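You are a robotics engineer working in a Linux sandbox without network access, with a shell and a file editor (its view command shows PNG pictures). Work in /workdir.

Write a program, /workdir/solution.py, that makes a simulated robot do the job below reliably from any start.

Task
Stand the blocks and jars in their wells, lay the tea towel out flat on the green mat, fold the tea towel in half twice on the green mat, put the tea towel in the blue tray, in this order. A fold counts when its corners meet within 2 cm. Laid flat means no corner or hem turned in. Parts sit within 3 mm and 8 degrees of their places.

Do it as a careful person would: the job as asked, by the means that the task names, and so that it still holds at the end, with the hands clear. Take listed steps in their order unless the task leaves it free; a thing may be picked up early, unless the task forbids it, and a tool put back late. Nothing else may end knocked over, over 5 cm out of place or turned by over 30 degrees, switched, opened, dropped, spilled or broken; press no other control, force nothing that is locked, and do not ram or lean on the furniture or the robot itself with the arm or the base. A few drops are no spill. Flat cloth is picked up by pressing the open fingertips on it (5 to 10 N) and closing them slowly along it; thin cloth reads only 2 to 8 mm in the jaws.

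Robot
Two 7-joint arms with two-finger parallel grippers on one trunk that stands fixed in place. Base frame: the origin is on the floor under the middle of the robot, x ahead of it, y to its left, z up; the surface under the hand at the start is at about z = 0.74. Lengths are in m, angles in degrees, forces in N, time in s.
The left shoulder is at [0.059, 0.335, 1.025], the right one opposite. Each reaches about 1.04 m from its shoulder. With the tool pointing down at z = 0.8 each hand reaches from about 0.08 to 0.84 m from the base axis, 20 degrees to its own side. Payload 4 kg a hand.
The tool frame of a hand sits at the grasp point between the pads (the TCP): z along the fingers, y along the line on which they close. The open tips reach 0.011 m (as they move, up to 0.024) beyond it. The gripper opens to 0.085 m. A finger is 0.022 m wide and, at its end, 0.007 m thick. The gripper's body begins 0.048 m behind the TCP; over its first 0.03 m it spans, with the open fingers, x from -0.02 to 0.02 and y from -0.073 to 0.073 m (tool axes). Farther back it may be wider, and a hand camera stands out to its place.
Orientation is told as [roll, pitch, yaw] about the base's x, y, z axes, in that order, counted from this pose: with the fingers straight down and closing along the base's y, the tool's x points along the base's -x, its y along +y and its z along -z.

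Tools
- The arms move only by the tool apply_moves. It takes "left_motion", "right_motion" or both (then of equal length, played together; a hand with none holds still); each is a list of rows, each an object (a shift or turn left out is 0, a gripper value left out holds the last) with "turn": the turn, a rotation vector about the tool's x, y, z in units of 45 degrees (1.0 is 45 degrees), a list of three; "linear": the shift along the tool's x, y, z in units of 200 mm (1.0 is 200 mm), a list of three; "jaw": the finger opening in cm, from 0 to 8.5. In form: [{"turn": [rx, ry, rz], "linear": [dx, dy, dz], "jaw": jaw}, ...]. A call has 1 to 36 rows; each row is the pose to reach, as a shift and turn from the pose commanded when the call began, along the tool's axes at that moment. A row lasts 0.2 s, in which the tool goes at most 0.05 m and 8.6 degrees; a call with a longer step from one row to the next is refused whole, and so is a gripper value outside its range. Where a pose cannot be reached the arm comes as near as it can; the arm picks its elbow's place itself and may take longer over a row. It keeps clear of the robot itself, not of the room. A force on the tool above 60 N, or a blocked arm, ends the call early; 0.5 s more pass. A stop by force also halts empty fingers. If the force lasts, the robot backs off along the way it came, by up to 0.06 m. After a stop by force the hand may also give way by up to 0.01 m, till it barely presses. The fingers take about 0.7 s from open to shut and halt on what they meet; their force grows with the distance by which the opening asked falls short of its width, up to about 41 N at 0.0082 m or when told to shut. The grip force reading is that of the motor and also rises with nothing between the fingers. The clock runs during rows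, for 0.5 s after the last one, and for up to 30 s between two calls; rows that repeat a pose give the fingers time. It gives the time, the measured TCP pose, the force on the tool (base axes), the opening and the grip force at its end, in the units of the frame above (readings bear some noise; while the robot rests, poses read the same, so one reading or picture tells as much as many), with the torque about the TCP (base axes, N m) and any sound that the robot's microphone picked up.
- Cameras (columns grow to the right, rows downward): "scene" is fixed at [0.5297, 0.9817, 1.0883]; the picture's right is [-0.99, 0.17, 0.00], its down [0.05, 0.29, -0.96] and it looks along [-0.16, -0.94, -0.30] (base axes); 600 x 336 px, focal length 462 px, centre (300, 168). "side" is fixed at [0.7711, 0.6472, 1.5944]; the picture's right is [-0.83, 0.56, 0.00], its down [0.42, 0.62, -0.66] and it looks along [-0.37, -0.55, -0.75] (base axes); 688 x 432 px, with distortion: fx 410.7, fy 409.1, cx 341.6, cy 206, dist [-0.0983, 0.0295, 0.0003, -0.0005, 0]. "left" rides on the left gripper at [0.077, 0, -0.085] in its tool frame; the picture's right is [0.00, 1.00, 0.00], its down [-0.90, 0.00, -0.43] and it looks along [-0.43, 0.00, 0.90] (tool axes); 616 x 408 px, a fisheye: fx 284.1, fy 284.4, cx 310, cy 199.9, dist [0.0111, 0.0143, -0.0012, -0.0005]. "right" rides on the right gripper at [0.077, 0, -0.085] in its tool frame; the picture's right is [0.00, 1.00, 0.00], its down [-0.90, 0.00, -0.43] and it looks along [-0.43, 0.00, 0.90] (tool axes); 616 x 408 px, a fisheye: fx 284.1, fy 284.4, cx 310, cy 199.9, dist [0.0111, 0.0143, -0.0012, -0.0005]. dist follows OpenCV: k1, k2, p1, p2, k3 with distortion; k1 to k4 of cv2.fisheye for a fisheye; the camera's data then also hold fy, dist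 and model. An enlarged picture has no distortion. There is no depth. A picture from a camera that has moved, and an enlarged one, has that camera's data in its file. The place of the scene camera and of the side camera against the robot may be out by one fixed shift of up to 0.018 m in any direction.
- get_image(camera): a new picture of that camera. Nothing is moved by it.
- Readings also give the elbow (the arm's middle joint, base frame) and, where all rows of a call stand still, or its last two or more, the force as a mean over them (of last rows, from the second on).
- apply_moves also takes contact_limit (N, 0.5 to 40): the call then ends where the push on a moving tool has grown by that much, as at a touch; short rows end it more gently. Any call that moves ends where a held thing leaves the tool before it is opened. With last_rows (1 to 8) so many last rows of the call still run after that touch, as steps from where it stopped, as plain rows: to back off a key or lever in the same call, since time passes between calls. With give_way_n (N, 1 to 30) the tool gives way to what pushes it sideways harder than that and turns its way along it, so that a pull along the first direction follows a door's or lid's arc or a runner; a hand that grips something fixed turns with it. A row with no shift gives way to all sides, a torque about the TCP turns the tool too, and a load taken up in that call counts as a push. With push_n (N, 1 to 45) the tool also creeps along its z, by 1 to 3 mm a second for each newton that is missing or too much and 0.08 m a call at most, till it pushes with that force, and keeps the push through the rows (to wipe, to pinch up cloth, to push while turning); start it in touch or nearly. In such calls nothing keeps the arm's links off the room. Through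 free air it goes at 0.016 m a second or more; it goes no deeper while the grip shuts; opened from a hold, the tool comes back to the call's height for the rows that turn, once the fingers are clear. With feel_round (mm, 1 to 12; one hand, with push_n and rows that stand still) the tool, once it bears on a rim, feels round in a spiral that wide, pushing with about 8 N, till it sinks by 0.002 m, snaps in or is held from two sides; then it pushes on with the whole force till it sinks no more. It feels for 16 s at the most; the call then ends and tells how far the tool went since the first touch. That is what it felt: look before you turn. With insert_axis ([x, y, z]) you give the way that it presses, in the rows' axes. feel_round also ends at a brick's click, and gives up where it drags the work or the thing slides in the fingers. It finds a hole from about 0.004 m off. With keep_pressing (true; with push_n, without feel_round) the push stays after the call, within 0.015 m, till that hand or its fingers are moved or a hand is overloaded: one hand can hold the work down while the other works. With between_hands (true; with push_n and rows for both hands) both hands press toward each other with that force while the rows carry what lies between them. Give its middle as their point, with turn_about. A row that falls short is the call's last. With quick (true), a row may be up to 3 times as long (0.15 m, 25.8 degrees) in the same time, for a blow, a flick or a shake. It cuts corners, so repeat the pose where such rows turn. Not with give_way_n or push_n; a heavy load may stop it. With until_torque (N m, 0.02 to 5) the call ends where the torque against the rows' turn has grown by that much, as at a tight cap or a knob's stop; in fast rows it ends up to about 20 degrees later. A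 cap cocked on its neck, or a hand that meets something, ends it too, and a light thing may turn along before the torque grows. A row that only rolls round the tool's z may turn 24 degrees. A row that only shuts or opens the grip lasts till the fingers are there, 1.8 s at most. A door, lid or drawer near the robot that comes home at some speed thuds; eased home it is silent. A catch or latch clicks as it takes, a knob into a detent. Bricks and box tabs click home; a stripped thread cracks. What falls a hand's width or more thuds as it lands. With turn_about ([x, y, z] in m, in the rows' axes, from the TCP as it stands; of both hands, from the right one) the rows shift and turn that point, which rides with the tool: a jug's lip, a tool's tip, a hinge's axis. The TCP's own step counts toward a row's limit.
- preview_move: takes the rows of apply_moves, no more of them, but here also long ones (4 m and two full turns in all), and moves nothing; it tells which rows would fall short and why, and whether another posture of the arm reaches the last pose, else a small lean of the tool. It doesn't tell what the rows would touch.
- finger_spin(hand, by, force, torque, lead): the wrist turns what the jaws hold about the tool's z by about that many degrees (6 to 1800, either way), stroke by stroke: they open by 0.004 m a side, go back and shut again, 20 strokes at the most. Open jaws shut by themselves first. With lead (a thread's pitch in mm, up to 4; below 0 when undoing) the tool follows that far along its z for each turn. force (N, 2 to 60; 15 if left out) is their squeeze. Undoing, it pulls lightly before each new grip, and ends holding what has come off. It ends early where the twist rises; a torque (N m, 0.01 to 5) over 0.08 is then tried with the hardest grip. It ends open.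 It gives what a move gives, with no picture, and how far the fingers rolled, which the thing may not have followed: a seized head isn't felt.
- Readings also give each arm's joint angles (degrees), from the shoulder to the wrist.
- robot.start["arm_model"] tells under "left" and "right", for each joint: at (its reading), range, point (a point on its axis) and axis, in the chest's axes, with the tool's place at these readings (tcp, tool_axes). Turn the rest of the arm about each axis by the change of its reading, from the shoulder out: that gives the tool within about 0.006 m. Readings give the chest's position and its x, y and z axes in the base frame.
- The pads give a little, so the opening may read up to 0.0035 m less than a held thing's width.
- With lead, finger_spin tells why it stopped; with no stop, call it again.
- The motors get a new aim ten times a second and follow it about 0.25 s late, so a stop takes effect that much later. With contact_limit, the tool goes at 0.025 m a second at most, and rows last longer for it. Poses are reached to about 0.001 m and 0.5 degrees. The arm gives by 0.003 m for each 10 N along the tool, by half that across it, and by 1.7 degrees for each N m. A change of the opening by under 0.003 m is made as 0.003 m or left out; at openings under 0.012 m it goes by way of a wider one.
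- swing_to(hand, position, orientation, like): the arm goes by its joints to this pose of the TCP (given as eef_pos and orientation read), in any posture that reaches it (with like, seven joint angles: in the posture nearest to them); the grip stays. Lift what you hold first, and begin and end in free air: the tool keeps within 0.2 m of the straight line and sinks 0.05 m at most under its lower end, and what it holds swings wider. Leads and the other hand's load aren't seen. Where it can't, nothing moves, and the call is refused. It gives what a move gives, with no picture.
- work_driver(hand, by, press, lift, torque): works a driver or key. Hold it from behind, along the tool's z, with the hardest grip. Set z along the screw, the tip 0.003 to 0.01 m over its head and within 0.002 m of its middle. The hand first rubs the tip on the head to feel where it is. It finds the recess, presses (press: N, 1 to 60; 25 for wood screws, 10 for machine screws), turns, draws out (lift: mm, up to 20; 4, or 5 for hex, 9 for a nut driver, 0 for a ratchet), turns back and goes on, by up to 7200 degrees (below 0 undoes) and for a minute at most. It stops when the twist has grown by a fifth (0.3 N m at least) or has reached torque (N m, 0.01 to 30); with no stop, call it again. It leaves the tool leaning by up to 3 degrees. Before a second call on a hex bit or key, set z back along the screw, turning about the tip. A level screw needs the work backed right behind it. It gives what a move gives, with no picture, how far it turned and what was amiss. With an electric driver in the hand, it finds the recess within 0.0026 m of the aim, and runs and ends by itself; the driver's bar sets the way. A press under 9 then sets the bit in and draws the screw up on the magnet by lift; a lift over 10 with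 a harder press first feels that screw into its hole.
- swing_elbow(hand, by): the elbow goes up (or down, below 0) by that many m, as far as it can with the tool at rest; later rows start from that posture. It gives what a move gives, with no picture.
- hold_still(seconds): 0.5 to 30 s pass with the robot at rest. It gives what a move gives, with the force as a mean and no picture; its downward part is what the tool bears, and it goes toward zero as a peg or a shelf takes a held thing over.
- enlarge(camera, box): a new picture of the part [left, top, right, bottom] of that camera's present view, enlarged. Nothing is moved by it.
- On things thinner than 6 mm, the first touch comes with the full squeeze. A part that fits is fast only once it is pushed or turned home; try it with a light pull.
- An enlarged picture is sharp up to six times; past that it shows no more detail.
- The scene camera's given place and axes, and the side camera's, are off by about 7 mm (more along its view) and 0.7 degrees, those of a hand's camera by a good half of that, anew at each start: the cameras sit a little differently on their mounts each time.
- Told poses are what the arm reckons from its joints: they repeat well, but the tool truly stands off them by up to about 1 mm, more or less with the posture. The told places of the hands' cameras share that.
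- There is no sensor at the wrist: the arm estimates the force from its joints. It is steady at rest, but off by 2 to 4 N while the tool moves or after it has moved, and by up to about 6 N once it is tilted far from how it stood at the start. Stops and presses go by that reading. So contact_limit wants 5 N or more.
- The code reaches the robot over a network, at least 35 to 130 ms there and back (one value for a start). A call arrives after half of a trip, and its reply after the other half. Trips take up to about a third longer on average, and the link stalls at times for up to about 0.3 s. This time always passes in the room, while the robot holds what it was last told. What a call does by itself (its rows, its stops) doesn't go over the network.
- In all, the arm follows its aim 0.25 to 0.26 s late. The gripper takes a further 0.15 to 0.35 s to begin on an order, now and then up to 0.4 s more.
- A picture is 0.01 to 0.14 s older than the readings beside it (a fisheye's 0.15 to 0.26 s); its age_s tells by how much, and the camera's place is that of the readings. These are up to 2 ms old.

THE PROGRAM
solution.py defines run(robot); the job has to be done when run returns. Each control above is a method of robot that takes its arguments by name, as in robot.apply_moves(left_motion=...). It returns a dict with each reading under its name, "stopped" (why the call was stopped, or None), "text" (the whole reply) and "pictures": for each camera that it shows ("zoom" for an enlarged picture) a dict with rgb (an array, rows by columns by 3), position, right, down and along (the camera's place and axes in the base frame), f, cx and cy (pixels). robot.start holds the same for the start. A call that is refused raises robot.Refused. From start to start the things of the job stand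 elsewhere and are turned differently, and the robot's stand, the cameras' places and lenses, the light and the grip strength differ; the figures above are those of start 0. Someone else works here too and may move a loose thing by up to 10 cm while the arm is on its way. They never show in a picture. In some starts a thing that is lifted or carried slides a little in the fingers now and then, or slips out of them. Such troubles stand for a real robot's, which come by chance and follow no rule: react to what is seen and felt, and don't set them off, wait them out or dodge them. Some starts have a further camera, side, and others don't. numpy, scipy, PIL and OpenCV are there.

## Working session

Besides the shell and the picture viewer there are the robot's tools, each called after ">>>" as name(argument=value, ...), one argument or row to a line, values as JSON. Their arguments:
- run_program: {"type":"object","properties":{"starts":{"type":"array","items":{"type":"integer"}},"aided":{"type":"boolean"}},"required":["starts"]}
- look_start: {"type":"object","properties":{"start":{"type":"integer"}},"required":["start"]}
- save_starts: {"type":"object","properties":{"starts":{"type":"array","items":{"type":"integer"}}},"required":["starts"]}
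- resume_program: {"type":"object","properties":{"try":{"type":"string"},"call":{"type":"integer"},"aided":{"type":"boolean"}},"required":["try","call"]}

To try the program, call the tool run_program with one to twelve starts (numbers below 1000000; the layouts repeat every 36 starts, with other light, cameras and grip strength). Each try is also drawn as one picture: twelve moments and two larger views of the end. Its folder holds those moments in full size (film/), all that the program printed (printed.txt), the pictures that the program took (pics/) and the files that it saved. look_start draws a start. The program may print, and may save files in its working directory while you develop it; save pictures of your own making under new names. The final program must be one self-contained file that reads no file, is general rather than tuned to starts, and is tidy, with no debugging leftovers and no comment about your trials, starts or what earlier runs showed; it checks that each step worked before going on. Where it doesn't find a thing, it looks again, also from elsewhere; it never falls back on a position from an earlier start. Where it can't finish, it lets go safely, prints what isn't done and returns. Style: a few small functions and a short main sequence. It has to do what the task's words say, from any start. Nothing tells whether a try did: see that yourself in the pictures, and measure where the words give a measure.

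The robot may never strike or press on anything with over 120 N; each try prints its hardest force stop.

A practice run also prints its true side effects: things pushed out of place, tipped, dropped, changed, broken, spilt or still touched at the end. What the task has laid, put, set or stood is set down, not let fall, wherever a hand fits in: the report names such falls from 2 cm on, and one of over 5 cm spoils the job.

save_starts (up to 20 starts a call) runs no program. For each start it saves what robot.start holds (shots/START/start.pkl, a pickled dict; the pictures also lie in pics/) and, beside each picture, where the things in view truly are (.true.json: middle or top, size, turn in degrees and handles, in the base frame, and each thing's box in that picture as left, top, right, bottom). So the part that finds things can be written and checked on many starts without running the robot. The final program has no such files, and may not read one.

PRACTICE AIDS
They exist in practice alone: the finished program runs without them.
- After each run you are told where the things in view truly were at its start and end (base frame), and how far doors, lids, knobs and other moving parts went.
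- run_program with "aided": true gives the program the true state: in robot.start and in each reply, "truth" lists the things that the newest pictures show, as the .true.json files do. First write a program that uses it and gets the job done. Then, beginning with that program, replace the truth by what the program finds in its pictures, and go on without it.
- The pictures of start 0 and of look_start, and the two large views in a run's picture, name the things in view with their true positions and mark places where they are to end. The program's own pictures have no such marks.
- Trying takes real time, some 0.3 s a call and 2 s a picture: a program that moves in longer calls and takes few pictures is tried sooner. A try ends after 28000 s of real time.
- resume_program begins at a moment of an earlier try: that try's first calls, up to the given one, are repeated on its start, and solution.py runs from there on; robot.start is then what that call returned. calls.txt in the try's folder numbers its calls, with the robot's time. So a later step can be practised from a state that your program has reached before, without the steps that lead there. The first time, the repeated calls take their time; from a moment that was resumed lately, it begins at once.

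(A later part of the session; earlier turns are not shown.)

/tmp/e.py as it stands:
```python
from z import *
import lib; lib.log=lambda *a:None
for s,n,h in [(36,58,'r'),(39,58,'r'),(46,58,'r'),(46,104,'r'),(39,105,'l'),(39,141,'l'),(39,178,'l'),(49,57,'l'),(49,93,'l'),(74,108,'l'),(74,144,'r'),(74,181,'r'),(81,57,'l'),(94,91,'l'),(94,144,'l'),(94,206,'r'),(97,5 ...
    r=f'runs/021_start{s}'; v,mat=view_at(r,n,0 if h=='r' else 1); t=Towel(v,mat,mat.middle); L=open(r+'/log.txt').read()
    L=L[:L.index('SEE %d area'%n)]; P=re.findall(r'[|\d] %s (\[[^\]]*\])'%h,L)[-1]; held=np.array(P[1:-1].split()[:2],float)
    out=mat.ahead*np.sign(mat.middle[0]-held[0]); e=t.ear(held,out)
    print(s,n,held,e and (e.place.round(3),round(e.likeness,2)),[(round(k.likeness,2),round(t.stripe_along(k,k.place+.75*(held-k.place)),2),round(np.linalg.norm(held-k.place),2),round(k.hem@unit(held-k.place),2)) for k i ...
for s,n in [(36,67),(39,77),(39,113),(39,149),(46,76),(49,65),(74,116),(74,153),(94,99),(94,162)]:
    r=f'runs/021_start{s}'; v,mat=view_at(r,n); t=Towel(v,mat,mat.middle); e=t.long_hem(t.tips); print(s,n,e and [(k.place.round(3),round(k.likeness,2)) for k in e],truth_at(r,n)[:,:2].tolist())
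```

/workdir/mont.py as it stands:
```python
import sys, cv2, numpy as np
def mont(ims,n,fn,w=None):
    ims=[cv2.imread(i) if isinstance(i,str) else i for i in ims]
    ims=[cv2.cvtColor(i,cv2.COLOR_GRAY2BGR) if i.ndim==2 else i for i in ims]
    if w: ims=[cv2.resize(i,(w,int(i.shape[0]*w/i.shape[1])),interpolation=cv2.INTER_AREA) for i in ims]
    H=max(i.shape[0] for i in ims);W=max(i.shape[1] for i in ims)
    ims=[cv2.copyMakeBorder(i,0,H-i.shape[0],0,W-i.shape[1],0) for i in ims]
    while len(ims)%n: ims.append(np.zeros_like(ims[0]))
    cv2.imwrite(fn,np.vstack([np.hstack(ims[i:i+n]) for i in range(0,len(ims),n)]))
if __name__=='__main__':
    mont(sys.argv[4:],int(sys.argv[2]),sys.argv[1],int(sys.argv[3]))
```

```bash
cd /workdir; cat src/dev.py; for e in e9 e11 e14; do echo "--- $e"; cat src/$e.py; done; cat lib.sh tl.sh mirror.sh; cat /tmp/z.py /tmp/h.py; grep -n "VAR" src/towel.py
```

```text
# ======== dev only
import time, pickle, os, sys
def log(*a):
    with open('log.txt','a') as f: print(*[np.round(x,4).tolist() if isinstance(x,np.ndarray) else (round(x,4) if isinstance(x,float) else x) for x in a], file=f)
class Spy:
    def __init__(s, robot): s._r=robot; s.start=robot.start; s.Refused=robot.Refused; s.n=0
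    def __getattr__(s, name):
        def f(**kw):
            t=time.time(); s.n+=1
            try: out=getattr(s._r,name)(**kw)
            except s.Refused as e:
                log('#',s.n,name,'REFUSED',e); raise
            extra=[l[:150] for l in out['text'].split('\n') if 'short' in l or 'sound' in l or 'felt' in l]
            hs=[h for h in HANDS if h+'_motion' in kw or kw.get('hand')==h]
            st=' | '.join('%s %s %s F%s w%.4f g%.0f e%s'%(h[0],out[h+'_eef_pos'],out[h+'_orientation'],out[h+'_ft_force'],out[h+'_width'],out[h+'_grip_force'],np.round(out[h+'_elbow'],2).tolist()) for h in hs).replace(', ',' ')
            log('#',s.n,name if name!='apply_moves' else 'mv','%.0fs'%(time.time()-t),out.get('time_s') or '',st,(out.get('stopped') or '')[:70],extra or '')
            s.last=out
            return out
        return f
def start_arms(robot):
    a=Arms(Spy(robot))
    if 'left_eef_pos' not in robot.start or robot.start['time_s']>0:
        a.rest()
        for h,s in (('left',-1),('right',1)):
            az=heading(a.pose(h).pos[:2]-SHOULDER[h][:2]); a.yaw[h]=az-180+s*(-1)*0+ (a.reading[h+'_joint angles'][6]*s)
    return a
def truth_towel(a, cam='side'):
    o=a.robot.get_image(camera=cam)
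    t=[t for t in o['truth'] if t['name']=='tea towel'][0]
    log('TOWEL',t['own_corners'],t['lies_open'],t['top_z']); return np.array(t['own_corners'])
def dbg_truth(w, tag=''):
    if 'truth' not in w.arms.robot.start: return
    o=w.arms.robot.get_image(camera='side' if 'side' in w.arms.robot.start['pictures'] else 'scene')
    for t in o.get('truth',[]):
        if t['name']=='tea towel': log('TOWEL',tag,str((np.array(t['own_corners'])*1000).round().astype(int).tolist()).replace(', ',' '),t['lies_open'],t['top_z'])
def draw_towel(t):
    im=np.clip(t.top.rgb,0,255).astype(np.uint8)[...,::-1].copy(); px=lambda p: tuple(((p-t.top.corner)*1000).round().astype(int).tolist())
    cv2.polylines(im,[((t.rim-t.top.corner)*1000).round().astype(np.int32)],True,(255,0,255),1)
    for k in t.tips:
        cv2.circle(im,px(k.place),6,(0,0,255) if k.is_corner else (255,0,0),2); cv2.line(im,px(k.place),px(k.place+0.03*k.hem),(0,255,255),1)
    for a,b in filter(None,[t.long_hem(t.tips)]): cv2.line(im,px(a.place),px(b.place),(255,255,0),1)
    return im.transpose(1,0,2)[::-1,::-1][20:-10,50:-80].copy()
def dbg_towel(w,t):
    n=w.arms.robot.n; cv2.imwrite('t%03d.jpg'%n,draw_towel(t))
    log('SEE',n,'area %.2f'%(t.area/TOWEL_LONG/TOWEL_SHORT),'tips',[round(float(k.likeness),2) for k in t.tips],'motifs',len(t.motifs),'hems',[(round(h.fault*1000),round(h.length*1000)) for h in t.spread_hems()],'cut' if t.is_cut_off else '')
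    for x in w.arms.robot.last.get('truth',[]):
        if x['name']=='tea towel':
            c=np.array(x['own_corners'])*1000; d=lambda i,j:int(np.linalg.norm(c[i]-c[j]))
            log('TOWEL',str(c.round().astype(int).tolist()).replace(', ',' '),x['lies_open'],x['top_z'],'| 01',d(0,1),'23',d(2,3),'12',d(1,2),'30',d(3,0))
def draw_things(view,things):
    im=np.clip(view.rgb,0,255).astype(np.uint8)[...,::-1].copy(); im[view.clear<0.5]//=2
    for t in things:
        _,_,px,n=t.model.sighted(view,t.axes[None],t.place[None])
        for p,q in zip(px,n):
            d=left_of(q)*2; cv2.line(im,tuple(np.int32((p-d)*16).tolist()),tuple(np.int32((p+d)*16).tolist()),(255,0,0),1,cv2.LINE_AA,4)
    return im
def dbg_parts(w,tag,parts,views,prior=None):
    n=w.arms.robot.n; cv2.imwrite('p%03d_%s.jpg'%(n,tag),np.hstack([cv2.resize(draw_things(v,parts),(616,616)) for v in views]))
    T=[t for t in w.arms.robot.last.get('truth',[]) if 'ink' in t['name'] or t['name'].endswith('block')]
    pickle.dump(dict(views=[({k:v for k,v in x.picture.items() if k!='rgb'},) for x in views],mount=w.eye.mount,gain=w.eye.gain,tool=w.arms.pose(HAND).__dict__,width=w.arms.width(HAND),parts=[(p.kind.name,p.axes,p.place) for p in parts],holder=(w.holder.axes,w.holder.place),truth=T),open('p%03d_%s.pkl'%(n,tag),'wb'))
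    if tag=='wells': return
    if not parts: log(tag,n,'nothing')
    for p in parts:
        c=p.point([-0.0057*(p.kind.period==120)*-1,0,0.021 if p.kind.is_jar else 0.02]); s='%s %d %s tilt %.0f sc %.2f'%(tag,n,p.kind.name[:5],p.tilt,p.score(views))
        if T:
            q=min(T,key=lambda t:np.linalg.norm(t['centre']-c))
            s+=' | %s tilt %d d %s yaw %.1f'%(q['name'][:5],q['tilt'],((c-q['centre'])*1000).round(1).tolist(),wrap(heading(p.axes[:,0])-q['yaw'],30))
        if prior: A=w.arms.pose(HAND).axes; s+=' | slid %s %s'%((A.T@(p.point(UP*HEAD_HEIGHT)-prior.point(UP*HEAD_HEIGHT))*1000).round(1).tolist(),np.degrees(A.T@Rotation.from_matrix(p.axes@prior.axes.T).as_rotvec()).round(1).tolist())
        log(s)
def resumed(robot, r):
    import re, glob, json
    r='/workdir/runs/'+r; L=open(r+'/log.txt').read(); cals=re.findall(r'CAL (\[.*?\]) (\[.*?\])',L); b=eval(cals[0][1]); mat=Frame(np.array(b[3:5]),b[5])
    arms=start_arms(robot); robot.start['pictures']=dict(robot.start.get('pictures') or {})
    eyes={}; Z=sorted(glob.glob(r+'/pics/*zoom.png'))
    for h,(a,b),z in zip(HANDS,cals,(Z[0],Z[8])):
        o=arms.robot.get_image(camera=h); robot.start['pictures'][h]=o['pictures'][h]
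        e=eyes[h]=Eye(arms,h); e.mount=np.r_[np.radians(eval(a)),eval(b)[:3]]
        d={k:np.array(v) if isinstance(v,list) else v for k,v in json.load(open(z[:-4]+'.json')).items()}; d['rgb']=cv2.imread(z)[...,::-1].copy(); v=View(d); e.gain=MAT_COLOUR/np.median(v.rgb[green_patch(v)],0)
    if 'truth' in o: robot.start['truth']=o['truth']
    return arms,eyes,mat
RUN=int(os.path.basename(os.getcwd())[:3])
def dbg_now(self,tag):
    if 'truth' not in self.arms.robot.start: return
    for _ in range(2):
        for t in self.arms.robot.last.get('truth',[]):
            if t['name']=='tea towel': return log('NOW',tag,str((np.array(t['own_corners'])*1000).round().astype(int).tolist()).replace(', ',' '),t['top_z'],'hands',*[(self.arms.pose(h).pos*1000).round().astype(int).tolist() for h in HANDS])
        self.arms.robot.get_image(camera='scene')
def dbg_spots(w,view,px):
    im=np.clip(view.rgb,0,255).astype(np.uint8)[...,::-1].copy(); im[view.clear<0.5]//=2
    for p in px: cv2.circle(im,tuple(np.int32(p).tolist()),1,(255,0,255),-1)
    cv2.imwrite('b%03d.jpg'%w.arms.robot.n,im)
--- e9
START=int(os.getcwd().split('start')[-1])
ORDER=[112,115,134,137,140,114,124,130,109,117,139,125]; I=ORDER.index(START) if START in ORDER else START
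VAR=dict(steps=12,tries=1,open=I%2,slide=(0.04,0.014)[I//2%2],**[dict(sweep=0,bias=0.004,w2=0.055),dict(sweep=1,bias=0.003,w2=0.055),dict(sweep=1,bias=0.003,w2=0.04)][I%3],
         **[dict(d=0.026,wt=0.085,inn=0.022),dict(d=0.02,wt=0.072,inn=0.018)][I//6%2])
def run(robot):
    arms=start_arms(robot); log(VAR)
    try:
        eyes,mat=set_up_eyes(arms)
        global SEARCH_SPOTS; SEARCH_SPOTS=SEARCH_SPOTS[:2]
        try: PartsWork(arms,eyes['left'],mat).fill_wells()
        except Trouble as e: log('PARTS FAILED',e)
        log('== PARTS'); TowelWork(arms,eyes,mat).finish(); log('== DONE')
    except Exception as e:
        import traceback; log(traceback.format_exc()[-500:])
--- e11
START=int(os.getcwd().split('start')[-1])
ORDER=[148,151,134,137,176,141,143,130,129,117,139,160]; I=ORDER.index(START) if START in ORDER else START
VAR=dict(steps=12,tries=1,ex=0.03,bias=(0.005,0.007)[I%2],drag=(0.05,0.025)[I//2%2])
def run(robot):
    arms=start_arms(robot); log(VAR)
    try:
        eyes,mat=set_up_eyes(arms)
        log('== PARTS'); TowelWork(arms,eyes,mat).finish(); log('== DONE')
    except Exception as e:
        import traceback; log(traceback.format_exc()[-500:])
--- e14
import re
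START=int(os.getcwd().split('start')[-1])
VAR=dict(steps=12,tries=1,ex=0.03,bias=0.005,drag=0.05)
def run(robot):
    log(VAR)
    try:
        arms,eyes,mat=resumed(robot,'028_start%d'%START)
        w=TowelWork.__new__(TowelWork); w.arms,w.eyes,w.mat,w.bed,w.square=arms,eyes,mat,mat,{}
        t=eval(re.search(r'TRAY (\[.*?\]) (\S+)',open('/workdir/runs/028_start%d/log.txt'%START).read()).expand(r'(\1,\2)')); w.tray=Frame(np.array(t[0]),t[1])
        towel=w.survey(); towel=w.fold_again(towel); w.into_tray(towel)
    except Exception as e:
        import traceback; log(traceback.format_exc()[-700:])
cd /workdir; cat src/core.py src/vision.py src/seeing.py $(ls src/parts.py 2>/dev/null) src/towel.py > /tmp/lib.py; echo "def log(*a): print(*a)" >> /tmp/lib.py; cat src/off.py >> /tmp/lib.py
cat >> /tmp/lib.py <<'F'
def draw(view,things,im=None,z=1):
    im=bgr(view.rgb) if im is None else im
    im[view.clear<0.5]//=2
    im=cv2.resize(im,None,fx=z,fy=z,interpolation=cv2.INTER_CUBIC)
    for t in things:
        _,_,px,n=t.model.sighted(view,t.axes[None],t.place[None])
        for p,q in zip((px+0.5)*z-0.5,n):
            d=left_of(q)*1.5*z**0.5; cv2.line(im,tuple(np.int32((p-d)*16).tolist()),tuple(np.int32((p+d)*16).tolist()),(255,0,0),1,cv2.LINE_AA,4)
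    return im
def oview(d,C): return View(d,*C,hand_boxes(pose_from(d['tool'],d['axes'],0),WIDE)[:4])
F
#!/bin/bash
# towel logs of run number $1
cd /workdir; date
for R in runs/$1_*; do echo "--- $R"; grep -v "^#" $R/log.txt | grep -v "${2:-ZZZ}" | cut -c1-200; grep "short\|REFUSED\|force" $R/log.txt | sed 's/F\[[^]]*\]//g' | cut -c1-330; done
sed -i 's/self.eyes\["left"\].picture(at(spot, TABLE_Z), 30)/self.eyes["right"].picture(at(spot, TABLE_Z), 30)/; s/spot = hem + TOWEL_LONG \/ 4 \* self.mat.left/spot = hem - TOWEL_LONG \/ 4 * self.mat.left/; s/(self.mat.ahead + self.mat.left))\]/(self.mat.ahead - self.mat.left))]/; s/hem = corner - EDGE_INSET \* self.mat.left - half/hem = corner + EDGE_INSET * self.mat.left + half/' solution.py
import sys,re; sys.path[:0]=['/workdir','/tmp']
from lib import *
def setup(r):
    L=open(r+'/log.txt').read(); cals=re.findall(r'CAL (\[.*?\]) (\[.*?\])',L); M=[np.r_[np.radians(eval(a)),eval(b)[:3]] for a,b in cals]; b=eval(cals[0][1]); mat=Frame(np.array(b[3:5]),b[5])
    Z=sorted(glob.glob(r+'/pics/*zoom.png')); gain=balanced(pic(Z[0])); gain=(gain.rgb.mean((0,1))/gain.picture['rgb'].mean((0,1)))
    ns=[int(x) for x in re.findall(r'^# (\d+) enlarge',L,re.M)]
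    return L,M,mat,gain,dict(zip(ns,Z))
def view_at(r,n,h=0):
    L,M,mat,gain,Z=setup(r); return View(pic(Z[n]),M[h],gain),mat
def truth_at(r,n):
    L=open(r+'/log.txt').read(); m=re.search(r'SEE %d area.*\nTOWEL (\[\[.*?\]\])'%n,L); return np.array(eval(m[1].replace(' ',',')))/1000
if __name__=='__main__':
    ims=[]
    for a in sys.argv[1:]:
        r,s,n=a.split(':'); r=f'runs/{r}_start{s}'; v,mat=view_at(r,int(n)); C=truth_at(r,int(n))
        for c in C:
            g=np.dstack(np.meshgrid(np.linspace(.06,-.06,360),np.linspace(.06,-.06,360)))[...,::-1]+c[:2]
            im=bgr(sample(v.rgb,v.project(np.insert(g,2,0.742,axis=2)))); cv2.circle(im,(180,180),3,(255,0,0),-1); cv2.putText(im,f'{s}:{n} z{c[2]*1000:.0f}',(5,20),0,.6,(0,255,255),2); ims.append(im)
    mont(ims,8,'v/m.png',240)
import re,glob,numpy as np,sys
for r in sorted(glob.glob('runs/%s_*'%sys.argv[1])):
    L=open(r+'/log.txt').read()
    for m in re.finditer(r'slides (.*)\nheld (\d+) (.{5}) tilt (\d+) sc \S+ \| .{5} tilt (\d+) d (\[.*?\]) yaw (\S+) \| slid (\[.*?\]) (\[.*?\])\n(?:holder (\[.*?\]).*\n(?:#.*\n)*lowered (\[.*?\]).*\n(?:#.*\n)*felt (\[.*?\]))?',L):
        sc=np.array(m[1].split(),float); f=lambda k:np.round(eval(m[k]),1).tolist() if m[k] else None
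        if len(sys.argv)>2 or sc.max()-sc[0]>0.03 or np.abs(eval(m[6])).max()>2: print(r[-3:],m[2],m[3],round(sc[0],2),((sc[1:]-sc[0])*100).round().astype(int),'tilt',m[4],m[5],'err',m[6],m[7],'slid',m[8],'low',m[11] and round(f(11)[2]),'felt',f(12))
149:        return (excess < VAR["ex"]).all() and (excess > -0.02).all() and max(gaps) < 0.025
223:    return Pinch(edge + (PINCH / 2 - 0.005) * inward, inward, yaw, inward * PINCH / 2, lean=3.5 * inward, tilt=VAR['tilt'])
486:        while len(history) < VAR['steps']:
531:            pinches[hand] = Pinch(towel.edge(motif, outward) - 0.015 * outward - VAR['bias'] * way, left_of(across), lean=lean)
628:        for attempts_left in range(VAR['tries'])[::-1]:
```

```bash
cd /workdir; python3 /tmp/h.py 026 all | cut -c1-210 | head -100; cat /tmp/j.py | head -40; grep -n "def dbg" -A14 /tmp/z.py /tmp/j.py src/off.py | head -60
```

```text
109 58 round 0.34 [ 4  2 -4] tilt 0 1 err [-0.0, 1.0, -0.1] 11.0 slid [0.1, -0.6, 0.0] low 10 felt [-0.7, -0.7, -0.8]
109 81 ink j 0.39 [7 7 7] tilt 1 0 err [-2.4, -0.1, -2.2] 11.6 slid [-1.9, 0.1, 2.4] low 9 felt [-2.7, 0.9, -3.5]
109 104 six-s 0.26 [-2  0  3] tilt 0 2 err [0.1, -0.5, 0.0] 0.9 slid [-0.7, 0.3, -0.1] low 0 felt [0.1, 0.4, -0.4]
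109 126 oblon 0.29 [3 1 6] tilt 0 2 err [-4.3, -1.9, -12.6] -1.2 slid [-5.3, -0.5, 12.4] low -1 felt [-0.2, -0.2, -1.3]
109 148 ink j 0.41 [7 4 4] tilt 2 0 err [-0.5, 0.5, -0.6] -6.6 slid [-0.3, -1.5, 1.2] low 9 felt [-1.7, -2.0, -2.2]
109 171 three 0.4 [ 0  0 -6] tilt 0 1 err [8.5, 5.8, -0.1] -0.8 slid [-0.0, -0.9, 0.0] low -1 felt [0.4, 0.1, -1.1]
112 58 round 0.37 [-4  1 -3] tilt 0 1 err [-0.3, -0.3, 0.1] 11.5 slid [-0.0, 0.1, -0.0] low 10 felt [-0.6, 0.2, -1.1]
112 81 six-s 0.43 [-2 -3 -7] tilt 0 1 err [-0.5, 0.0, 0.3] -0.3 slid [-0.1, -0.1, 0.0] low -1 felt [0.3, 0.1, -1.1]
112 103 oblon 0.37 [-4  1 -3] tilt 0 1 err [0.1, 1.1, 0.2] -4.1 slid [-0.4, -1.0, -0.0] low 11 felt [-0.5, 0.5, -1.7]
112 126 ink j 0.5 [ 1 -1  1] tilt 0 0 err [-0.1, -0.7, 0.3] -9.2 slid [0.3, 1.4, 0.0] low -1 felt [0.0, -0.5, -1.2]
112 148 three 0.44 [ 4  4 -4] tilt 4 0 err [-2.8, -0.2, -2.1] 0.6 slid [-2.1, 0.5, 2.6] low 9 felt [-1.8, -0.6, -3.5]
112 171 squar 0.42 [ 0 -2 -7] tilt 0 0 err [-0.6, -0.5, -0.5] -0.6 slid [0.1, 0.5, 0.0] low -1 felt [0.1, 0.5, -0.7]
112 195 ink j 0.33 [ 8 10  8] tilt 1 2 err [1.2, -0.0, -5.8] 9.2 slid [-3.5, 0.2, 4.3] low None felt None
114 58 six-s 0.4 [ 3 -3 -8] tilt 0 1 err [1.0, 0.3, 0.3] 0.3 slid [-0.4, -0.1, -0.0] low 0 felt [-0.7, 0.0, -0.5]
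114 80 oblon 0.34 [ 2  4 -2] tilt 7 2 err [-2.4, -0.1, -3.0] 0.5 slid [-4.3, 0.2, 3.2] low -2 felt [-0.4, 0.0, -1.7]
114 102 round 0.34 [ 0 -4 -1] tilt 0 0 err [0.7, 0.5, -0.1] -10.1 slid [-0.2, 0.5, 0.0] low 10 felt [0.6, 1.0, -2.1]
114 125 ink j 0.39 [14 14 15] tilt 2 0 err [-1.8, -0.3, -3.6] 2.9 slid [-2.6, 0.9, 3.4] low 8 felt [-3.0, 0.9, -4.2]
114 148 ink j 0.43 [5 6 7] tilt 2 1 err [-1.9, -1.2, -3.3] 6.9 slid [-2.4, -0.2, 3.8] low 8 felt [-2.3, 0.3, -4.3]
114 180 three 0.42 [8 4 4] tilt 4 1 err [0.7, -0.4, 2.1] -0.1 slid [1.7, 0.9, 0.1] low None felt None
114 204 three 0.29 [ 3  4 -1] tilt 4 0 err [-1.8, -1.6, -2.5] 1.9 slid [-3.1, 1.0, 2.9] low -2 felt [0.2, -0.5, -2.0]
115 58 oblon 0.33 [6 5 4] tilt 9 7 err [-2.4, -1.5, -3.7] 0.1 slid [-4.1, 1.6, 5.6] low 9 felt [-2.8, -1.5, 2.6]
115 81 six-s 0.31 [ 7 -2  0] tilt 4 0 err [-0.8, -0.9, -1.3] 2.9 slid [-1.7, 0.7, 1.3] low -1 felt [-0.0, -1.1, -0.8]
115 103 round 0.28 [7 1 3] tilt 2 0 err [0.0, -0.6, -1.1] 1.7 slid [-0.1, 0.4, 1.2] low 9 felt [-0.2, -1.2, -1.8]
115 126 three 0.34 [ 3 -1 -9] tilt 0 1 err [8.4, 4.6, -0.0] -0.7 slid [-0.3, -0.5, 0.0] low -1 felt [-0.0, -0.4, -1.1]
115 148 ink j 0.42 [  4   3 -10] tilt 0 0 err [-1.7, -0.5, -2.0] -5.4 slid [-1.3, -0.5, 2.1] low 7 felt [0.7, 0.3, -3.4]
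115 171 squar 0.36 [ 0 -2  2] tilt 0 1 err [-0.4, -0.0, -0.3] 0.1 slid [-0.5, -0.8, 0.0] low -1 felt [0.3, 0.0, -0.9]
115 195 ink j 0.29 [5 6 5] tilt 4 4 err [0.2, -0.1, -2.6] 2.4 slid [-1.7, -0.2, 3.3] low None felt None
117 58 oblon 0.38 [-5  0 -3] tilt 0 2 err [-0.5, -1.0, 0.1] -0.3 slid [-0.5, 0.3, 0.0] low 10 felt [-5.5, -0.7, 3.2]
117 81 six-s 0.39 [ 0  0 -6] tilt 0 1 err [-0.9, 0.3, 0.3] 0.4 slid [-0.1, -1.0, -0.0] low 10 felt [-1.7, 3.8, -4.8]
117 104 round 0.38 [ 1 -1 -5] tilt 0 0 err [-0.9, 0.7, 0.2] 4.3 slid [0.3, 0.0, -0.0] low 11 felt [4.5, -5.2, 5.5]
117 110 round 0.3 [ 2 -3  0] tilt 0 0 err [-4.0, -0.5, -5.3] -3.3 slid [-2.9, -0.8, -0.0] low 6 felt [-5.8, -0.3, -6.4]
117 133 ink j 0.41 [ 9 10 10] tilt 2 0 err [-3.3, 0.1, -3.3] -13.9 slid [-2.7, -0.1, 3.2] low 8 felt [-4.4, 0.8, -4.3]
117 156 ink j 0.4 [ 9  4 10] tilt 1 1 err [-3.5, -0.2, -3.4] -9.7 slid [-3.0, -0.4, 3.2] low 8 felt [-3.7, 0.1, -4.1]
117 179 squar 0.38 [ 0 -6 -5] tilt 0 1 err [-0.7, 0.6, 0.4] -0.0 slid [-0.7, -1.5, -0.1] low -1 felt [-0.4, 0.1, -0.7]
117 201 three 0.33 [ 1 -1 -9] tilt 0 0 err [7.4, 6.4, -0.7] -0.0 slid [-0.5, 0.1, 0.0] low -1 felt [-0.3, 0.4, -1.0]
124 58 round 0.37 [-1  0 -7] tilt 0 0 err [-1.0, 0.5, -0.6] -10.4 slid [-0.4, 0.3, 0.0] low 10 felt [-3.6, -0.9, 1.6]
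124 81 six-s 0.3 [ 3  6 -1] tilt 4 0 err [-1.5, -1.4, -2.7] 4.5 slid [-3.5, 0.8, 2.7] low 9 felt [1.2, -0.2, 1.5]
124 110 ink j 0.46 [1 5 1] tilt 1 0 err [-2.3, -1.1, -3.1] -9.7 slid [-2.2, -0.5, 2.6] low 9 felt [-1.6, 0.3, -3.5]
124 133 squar 0.4 [ 0 -3 -7] tilt 0 0 err [-0.9, -0.1, -0.1] -0.2 slid [-0.1, 0.6, -0.1] low -1 felt [0.2, 0.3, -0.7]
124 161 ink j 0.45 [  4   4 -15] tilt 0 0 err [-2.2, -0.5, -2.8] -4.0 slid [-1.8, -0.2, 2.3] low 9 felt [-3.8, 0.0, -3.6]
124 193 three 0.41 [6 5 5] tilt 5 2 err [0.9, 0.6, -2.0] -0.3 slid [-0.4, -0.1, 3.7] low None felt None
124 217 three 0.32 [6 6 1] tilt 2 0 err [-1.9, 8.7, -1.8] 2.0 slid [-2.2, 0.5, 2.2] low 9 felt [-0.6, 0.4, -6.3]
124 248 oblon 0.29 [3 5 0] tilt 4 0 err [-2.0, 2.8, -4.9] -4.1 slid [-4.8, -1.1, 4.7] low 7 felt [0.7, -0.7, 2.2]
125 58 oblon 0.38 [-1 -3 -7] tilt 0 1 err [-0.1, 0.2, 0.2] 0.5 slid [0.2, 0.0, -0.1] low 0 felt [0.2, 0.3, -0.4]
125 80 round 0.39 [-1 -1 -5] tilt 0 0 err [-0.6, -0.0, -0.9] -12.3 slid [-0.7, 0.6, -0.1] low -1 felt [-0.5, 0.0, -0.7]
125 108 ink j 0.49 [ 0  3 -2] tilt 0 0 err [-0.4, -0.6, 0.7] 11.2 slid [-0.0, 0.8, 0.0] low -1 felt [-0.1, 0.3, -1.0]
125 130 six-s 0.46 [ 0  0 -7] tilt 0 1 err [-0.5, -1.0, 0.1] 0.4 slid [1.0, 1.3, 0.1] low -1 felt [0.2, -0.4, -0.8]
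125 152 three 0.42 [ 3  2 -3] tilt 1 0 err [-0.8, -0.4, -0.6] 0.2 slid [0.1, 0.8, -0.0] low -1 felt [0.6, 0.4, -1.2]
125 174 squar 0.36 [ 2 -2 -2] tilt 0 1 err [-0.3, -0.4, 0.7] 0.6 slid [0.5, 0.3, -0.0] low 0 felt [0.3, 0.4, -0.4]
125 202 ink j 0.44 [7 3 7] tilt 2 0 err [-0.9, -0.8, -1.6] 8.1 slid [-0.2, 0.7, 2.4] low 9 felt [0.7, 0.2, -2.4]
130 58 six-s 0.36 [ 2  0 -6] tilt 0 0 err [1.1, -0.4, 0.3] 2.7 slid [-0.1, 1.1, -0.0] low 10 felt [-0.7, 0.4, -1.5]
130 81 oblon 0.4 [ 1  1 -8] tilt 0 1 err [-0.0, 0.4, -0.8] 0.0 slid [0.2, 0.6, 0.1] low -1 felt [-0.0, 0.2, -1.3]
130 103 ink j 0.45 [3 7 5] tilt 0 0 err [-1.5, -0.4, -3.4] 5.1 slid [-2.3, 0.3, 3.2] low 8 felt [-2.8, -1.3, -4.5]
130 126 round 0.37 [ 1  2 -5] tilt 0 0 err [1.0, 0.1, -0.2] 11.8 slid [-0.0, 0.2, 0.0] low 10 felt [0.2, 0.7, -1.4]
130 149 squar 0.35 [1 2 2] tilt 0 1 err [0.3, 0.7, 0.1] -3.7 slid [-0.8, -0.1, 0.1] low 10 felt [-0.5, -1.2, -2.2]
130 172 ink j 0.43 [10  4  6] tilt 2 0 err [0.5, 0.3, -2.1] 3.9 slid [0.1, -0.2, 1.4] low 8 felt [0.4, 0.3, -3.0]
130 195 three 0.41 [ 4  4 -2] tilt 0 1 err [7.7, -4.3, -0.3] -0.3 slid [-1.3, -0.6, -0.1] low -2 felt [0.0, 0.1, -1.5]
134 58 round 0.25 [4 6 5] tilt 6 0 err [-4.1, -2.0, -5.0] -4.6 slid [-5.3, 0.2, 4.8] low 8 felt [-1.3, -1.2, 3.3]
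134 81 six-s 0.39 [ -9  -9 -19] tilt 0 1 err [-0.6, 1.0, -0.4] 0.7 slid [-0.2, -1.1, 0.0] low -1 felt [0.3, 0.8, -1.1]
134 103 ink j 0.41 [ 9  6 -9] tilt 2 1 err [-1.6, 0.8, -1.0] 8.5 slid [-0.1, -0.8, 0.7] low -2 felt [-0.5, -0.5, -1.7]
134 125 three 0.3 [1 5 4] tilt 5 0 err [-12.4, 0.6, -6.4] 1.3 slid [-5.5, 0.1, 6.7] low 6 felt [-0.3, -1.4, 1.7]
134 148 oblon 0.35 [ 1  2 -1] tilt 1 2 err [-0.6, -0.6, 0.8] 4.0 slid [-0.5, 0.9, 0.1] low 11 felt [-0.5, -2.2, -0.5]
134 180 ink j 0.29 [25 25 13] tilt 88 90 err [0.9, 2.9, -3.2] -6.6 slid [-3.6, -1.1, 2.5] low None felt None
134 202 ink j 0.34 [ 2 -1  5] tilt 2 2 err [1.7, 1.4, -8.6] -0.4 slid [-5.7, -0.9, 9.0] low None felt None
134 224 ink j 0.49 [  7   2 -13] tilt 2 1 err [-1.1, 0.4, -0.5] 8.4 slid [0.3, -1.2, -0.1] low -1 felt [-0.2, -0.1, -0.7]
134 254 squar 0.28 [5 1 5] tilt 2 1 err [-4.3, -2.2, -11.6] 0.6 slid [-4.7, -0.5, 11.7] low -1 felt [0.1, 0.2, -0.6]
134 290 squar 0.37 [ 0  4 -9] tilt 5 1 err [-2.0, 4.7, -3.8] -2.0 slid [-4.8, -1.9, 4.2] low 8 felt [0.3, 0.4, 4.3]
134 296 squar 0.26 [5 4 6] tilt 6 8 err [-6.0, 7.5, -14.5] 0.2 slid [-3.4, 0.5, 8.5] low -2 felt [0.6, -0.2, -1.8]
134 344 three 0.28 [ 1 -4  4] tilt 0 1 err [2.8, 2.0, 7.7] 0.2 slid [0.3, -0.2, 0.0] low 19 felt [-0.0, -0.2, 18.9]
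134 348 three 0.3 [ 1 -1  2] tilt 0 1 err [2.9, 2.2, 8.1] 0.1 slid [0.6, 0.2, 0.0] low 18 felt [1.6, 0.3, 18.2]
134 353 three 0.27 [ 4  1 -2] tilt 3 4 err [-1.7, -0.9, 0.3] 1.9 slid [-5.0, -1.8, 7.4] low 11 felt [0.9, 0.7, -1.9]
134 384 round 0.35 [4 3 0] tilt 6 3 err [-3.2, -0.4, -1.9] 4.7 slid [-4.1, 0.7, 3.2] low 9 felt [-0.5, -0.9, -1.8]
137 58 round 0.34 [ 0  1 -3] tilt 0 0 err [-0.7, 0.3, -0.5] -10.8 slid [-0.4, -0.5, 0.0] low 10 felt [0.1, -0.7, -0.9]
137 95 six-s 0.39 [ 3  2 -8] tilt 0 3 err [-0.6, -0.4, 0.4] 1.0 slid [-0.0, 0.3, -0.0] low 0 felt [-0.4, -0.2, 0.1]
137 117 three 0.33 [3 2 1] tilt 0 0 err [-9.7, 5.5, -0.3] -0.9 slid [-0.2, -0.4, -0.1] low -1 felt [0.4, 0.0, -1.0]
137 139 ink j 0.38 [ 8  7 -5] tilt 2 0 err [-0.7, 0.7, -0.9] 14.5 slid [0.2, -0.9, 0.9] low -2 felt [-0.7, -0.0, -2.0]
137 161 squar 0.35 [-2  1  1] tilt 0 2 err [-0.5, 1.4, 0.5] -3.1 slid [-0.5, -1.2, 0.0] low 11 felt [0.4, 0.2, -0.7]
137 208 oblon 0.33 [-2  1  1] tilt 0 1 err [-0.9, 0.1, -0.2] 0.4 slid [-0.5, -1.4, 0.0] low 10 felt [0.6, -1.2, -2.9]
137 233 ink j 0.35 [3 2 3] tilt 2 1 err [-0.0, -0.5, 0.9] -3.6 slid [-0.2, 0.1, 0.1] low None felt None
137 255 ink j 0.43 [3 7 5] tilt 2 0 err [-0.6, 0.2, -1.2] 3.9 slid [-0.1, -0.1, 1.2] low 8 felt [1.7, 0.1, -2.6]
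139 64 ink j 0.45 [4 2 5] tilt 2 0 err [-2.8, -0.7, -4.9] 13.8 slid [-2.9, 0.1, 4.3] low 7 felt [-2.7, 0.5, -5.3]
139 93 ink j 0.43 [ 4  3 10] tilt 2 0 err [-0.4, 0.1, -1.3] 4.2 slid [0.0, -0.2, 1.0] low -2 felt [-0.4, 0.4, -2.0]
139 138 squar 0.36 [ 1 -1 -4] tilt 0 3 err [0.7, 0.2, 0.9] -1.5 slid [-0.4, 0.2, -0.1] low 0 felt [-0.4, -0.6, -0.5]
139 160 three 0.36 [-8  3  3] tilt 0 1 err [7.3, -4.7, -0.6] -0.2 slid [-1.6, -1.0, 0.0] low -1 felt [0.4, 0.3, -1.2]
139 182 oblon 0.3 [6 1 3] tilt 0 1 err [1.1, 0.2, 0.8] -0.1 slid [0.6, 0.6, -1.0] low 0 felt [0.2, 0.5, 0.3]
139 212 round 0.36 [0 1 0] tilt 0 0 err [1.1, -0.2, 0.3] 11.7 slid [-0.2, -0.1, 0.0] low -1 felt [0.5, 0.8, -1.0]
139 234 six-s 0.38 [ -1  -2 -10] tilt 0 1 err [1.1, 0.3, 0.8] -0.0 slid [0.5, -0.3, -0.0] low -1 felt [1.2, 0.1, -0.9]
140 58 round 0.36 [ 1 -5 -7] tilt 0 0 err [0.7, 1.0, 0.3] 12.5 slid [0.6, -0.8, 0.0] low -1 felt [-0.0, 0.0, -0.6]
140 80 six-s 0.34 [4 1 0] tilt 4 1 err [-1.4, -0.2, -1.8] 3.5 slid [-2.6, 0.5, 2.1] low 9 felt [-0.6, -2.9, -3.9]
140 103 ink j 0.47 [  2   5 -12] tilt 1 0 err [-2.4, -0.0, -2.6] 0.2 slid [-2.0, -0.6, 2.8] low 7 felt [-2.6, 2.7, -4.3]
140 126 oblon 0.37 [-2  0 -2] tilt 0 1 err [0.2, 1.2, 0.6] -3.7 slid [-1.1, -1.5, -0.0] low 11 felt [0.3, -1.3, 6.4]
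140 132 oblon 0.36 [ 9  6 -9] tilt 11 2 err [-3.0, 1.8, -4.4] -6.2 slid [-5.2, -0.4, 1.3] low 9 felt [-0.6, 1.2, -2.2]
140 155 three 0.38 [ 1 -3 -8] tilt 0 0 err [-0.3, 0.8, 0.1] -1.2 slid [-0.3, -0.8, 0.0] low -1 felt [-0.1, -0.1, -1.1]
140 183 ink j 0.41 [18 18  0] tilt 88 90 err [-0.1, -0.7, -3.3] -3.0 slid [-2.5, -0.1, 2.9] low None felt None
140 207 ink j 0.32 [8 7 4] tilt 5 4 err [1.2, 0.4, -1.6] -4.7 slid [-1.8, -0.6, 1.9] low None felt None
from z import *
for f in ['runs/026_start112/p211_none.pkl','runs/026_start115/p211_none.pkl','runs/026_start140/p223_none.pkl']:
    d=dbg(f); V=d['views']; T=min([t for t in d['truth'] if 'ink' in t['name']],key=lambda t:t['centre'][1]); c=np.array(T['centre']); print(f,c,T['tilt'])
    heads,bodies=seeds(V,c,(0.09,0.09)); print([((s-c).round(3),round(float(v),2)) for s,v in bodies],[((s-c).round(3),round(float(v),2)) for s,v in heads])
    for v in V:
        red,blue=tints(v.rgb); o=(red>0.75); print(np.percentile((red-blue)[o&(red-blue>1.2)],[10,50,90]).round(2),end=' ')
    for s,_ in bodies:
        p=best_pose(KINDS[-1],s,V,d['holder']); print((p.place-c).round(4),p.tilt,p.score(V))
    p=Thing(KINDS[-1].model,np.eye(3),c-0.021*UP,KINDS[-1]).fitted(V,LOOSE); print('true',p.score(V))
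src/off.py:19:def dbg(f):
src/off.py-20-    d=pickle.load(open(f,'rb')); run=f.rsplit('/',1)[0]
src/off.py-21-    if run not in _P: _P[run]=[(x,np.array(json.load(open(x))['position'])) for x in sorted(glob.glob(run+'/pics/*zoom.json'))]
src/off.py-22-    V=[]; tool=Pose(**d['tool'])
src/off.py-23-    for (p,) in d['views']:
src/off.py-24-        x=min(_P[run],key=lambda e:np.linalg.norm(e[1]-p['position'])+1e-4*abs(json.load(open(e[0]))['cx']-p['cx']) if np.linalg.norm(e[1]-p['position'])<0.001 else 9)[0]
src/off.py-25-        p=dict(p,rgb=cv2.imread(x[:-5]+'.png')[...,::-1].copy())
src/off.py-26-        A=np.column_stack([p[k] for k in ('right','down','along')])@np.array([[0,-.9,-.43],[1,0,0],[0,-.43,.9]]).T
src/off.py-27-        t=pose_from(p['position']-A@[0.077,0,-0.085],A,0) if len(d['views'])>1 else tool
src/off.py-28-        V.append(View(p,d['mount'],d['gain'],hand_boxes(t,d['width'])[:4]))
src/off.py-29-    K={k.name:k for k in KINDS}
src/off.py-30-    d.update(views=V,tool=tool,parts=[Thing(K[n].model,a,p,K[n]) for n,a,p in d['parts']],holder=Thing(holder_model(WELLS),*d['holder']))
src/off.py-31-    return d
src/off.py-32-_P={}
```

```bash
cd /workdir; cat src/off.py; ls runs | tr '\n' ' '; nproc; free -g
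```

```text
# offline helpers
import pickle,glob,json,sys,time,cv2,numpy as np
from mont import mont
np.set_printoptions(precision=4,suppress=True,linewidth=200)
def load(run):
    D=pickle.load(open(run+'/data.pkl','rb')); files=sorted(glob.glob(run+'/pics/*zoom.png'))
    tags=[k for k in D if not k.startswith('truth')]
    for k,f in zip(tags,files): D[k]['rgb']=cv2.imread(f)[...,::-1].copy()
    return D
def pic(f):
    d=json.load(open(f[:-4]+'.json')); d={k:np.array(v) if isinstance(v,list) else v for k,v in d.items()}; d['rgb']=cv2.imread(f)[...,::-1].copy(); return d
RUNS=sorted(r[:-9] for r in glob.glob('runs/01[34]_*/data.pkl'))
def bgr(x): return np.clip(x,0,255).astype(np.uint8)[...,::-1].copy()
def show(top): return bgr(top.rgb).transpose(1,0,2)[::-1,::-1].copy()   # x up, y left
def spx(top,xy):
    p=(np.asarray(xy)[:2]-top.corner)*1000; return (int(round(top.rgb.shape[0]-1-p[1])),int(round(top.rgb.shape[1]-1-p[0])))
def balanced(p,mount=np.zeros(6)):
    v=View(p); return View(p,mount,MAT_COLOUR/np.median(v.rgb[green_patch(v)],0))
def dbg(f):
    d=pickle.load(open(f,'rb')); run=f.rsplit('/',1)[0]
    if run not in _P: _P[run]=[(x,np.array(json.load(open(x))['position'])) for x in sorted(glob.glob(run+'/pics/*zoom.json'))]
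    V=[]; tool=Pose(**d['tool'])
    for (p,) in d['views']:
        x=min(_P[run],key=lambda e:np.linalg.norm(e[1]-p['position'])+1e-4*abs(json.load(open(e[0]))['cx']-p['cx']) if np.linalg.norm(e[1]-p['position'])<0.001 else 9)[0]
        p=dict(p,rgb=cv2.imread(x[:-5]+'.png')[...,::-1].copy())
        A=np.column_stack([p[k] for k in ('right','down','along')])@np.array([[0,-.9,-.43],[1,0,0],[0,-.43,.9]]).T
        t=pose_from(p['position']-A@[0.077,0,-0.085],A,0) if len(d['views'])>1 else tool
        V.append(View(p,d['mount'],d['gain'],hand_boxes(t,d['width'])[:4]))
    K={k.name:k for k in KINDS}
    d.update(views=V,tool=tool,parts=[Thing(K[n].model,a,p,K[n]) for n,a,p in d['parts']],holder=Thing(holder_model(WELLS),*d['holder']))
    return d
_P={}
003_start0 004_start0 005_start0 005_start3 005_start5 005_start9 006_start0 006_start13 006_start18 007_start0 008_start0 009_start0 010_start0 011_start0 012_start0 013_start0 013_start1 013_start4 013_start5 014_start10 014_start12 014_start16 014_start2 014_start21 014_start26 014_start29 014_start6 015_start0 016_start0 017_start0 017_start1 017_start2 017_start21 018_start0 018_start1 018_start2 018_start21 018_start22 018_start28 018_start32 018_start4 019_start0 019_start1 019_start2 019_start21 019_start22 019_start3 019_start4 019_start5 020_start0 020_start1 020_start21 020_start5 021_start12 021_start21 021_start36 021_start39 021_start4 021_start46 021_start49 021_start5 021_start74 021_start81 021_start94 021_start97 022_start49 023_start49 024_start49 025_start49 026_start109 026_start112 026_start114 026_start115 026_start117 026_start124 026_start125 026_start130 026_start134 026_start137 026_start139 026_start140 027_start140 028_start109 028_start112 028_start115 028_start117 028_start125 028_start130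 028_start134 028_start137 028_start139 028_start140 028_start141 028_start143 029_start143 030_start143 031_start143 032_start143 033_start143 034_start143 035_start143 036_start143 037_start143 038_start143 039_start143 040_start143 041_start143 042_start143 043_start143 2
               total        used        free      shared  buff/cache   available
Mem:               3           0           3           0           0           3
Swap:              0           0           0
```

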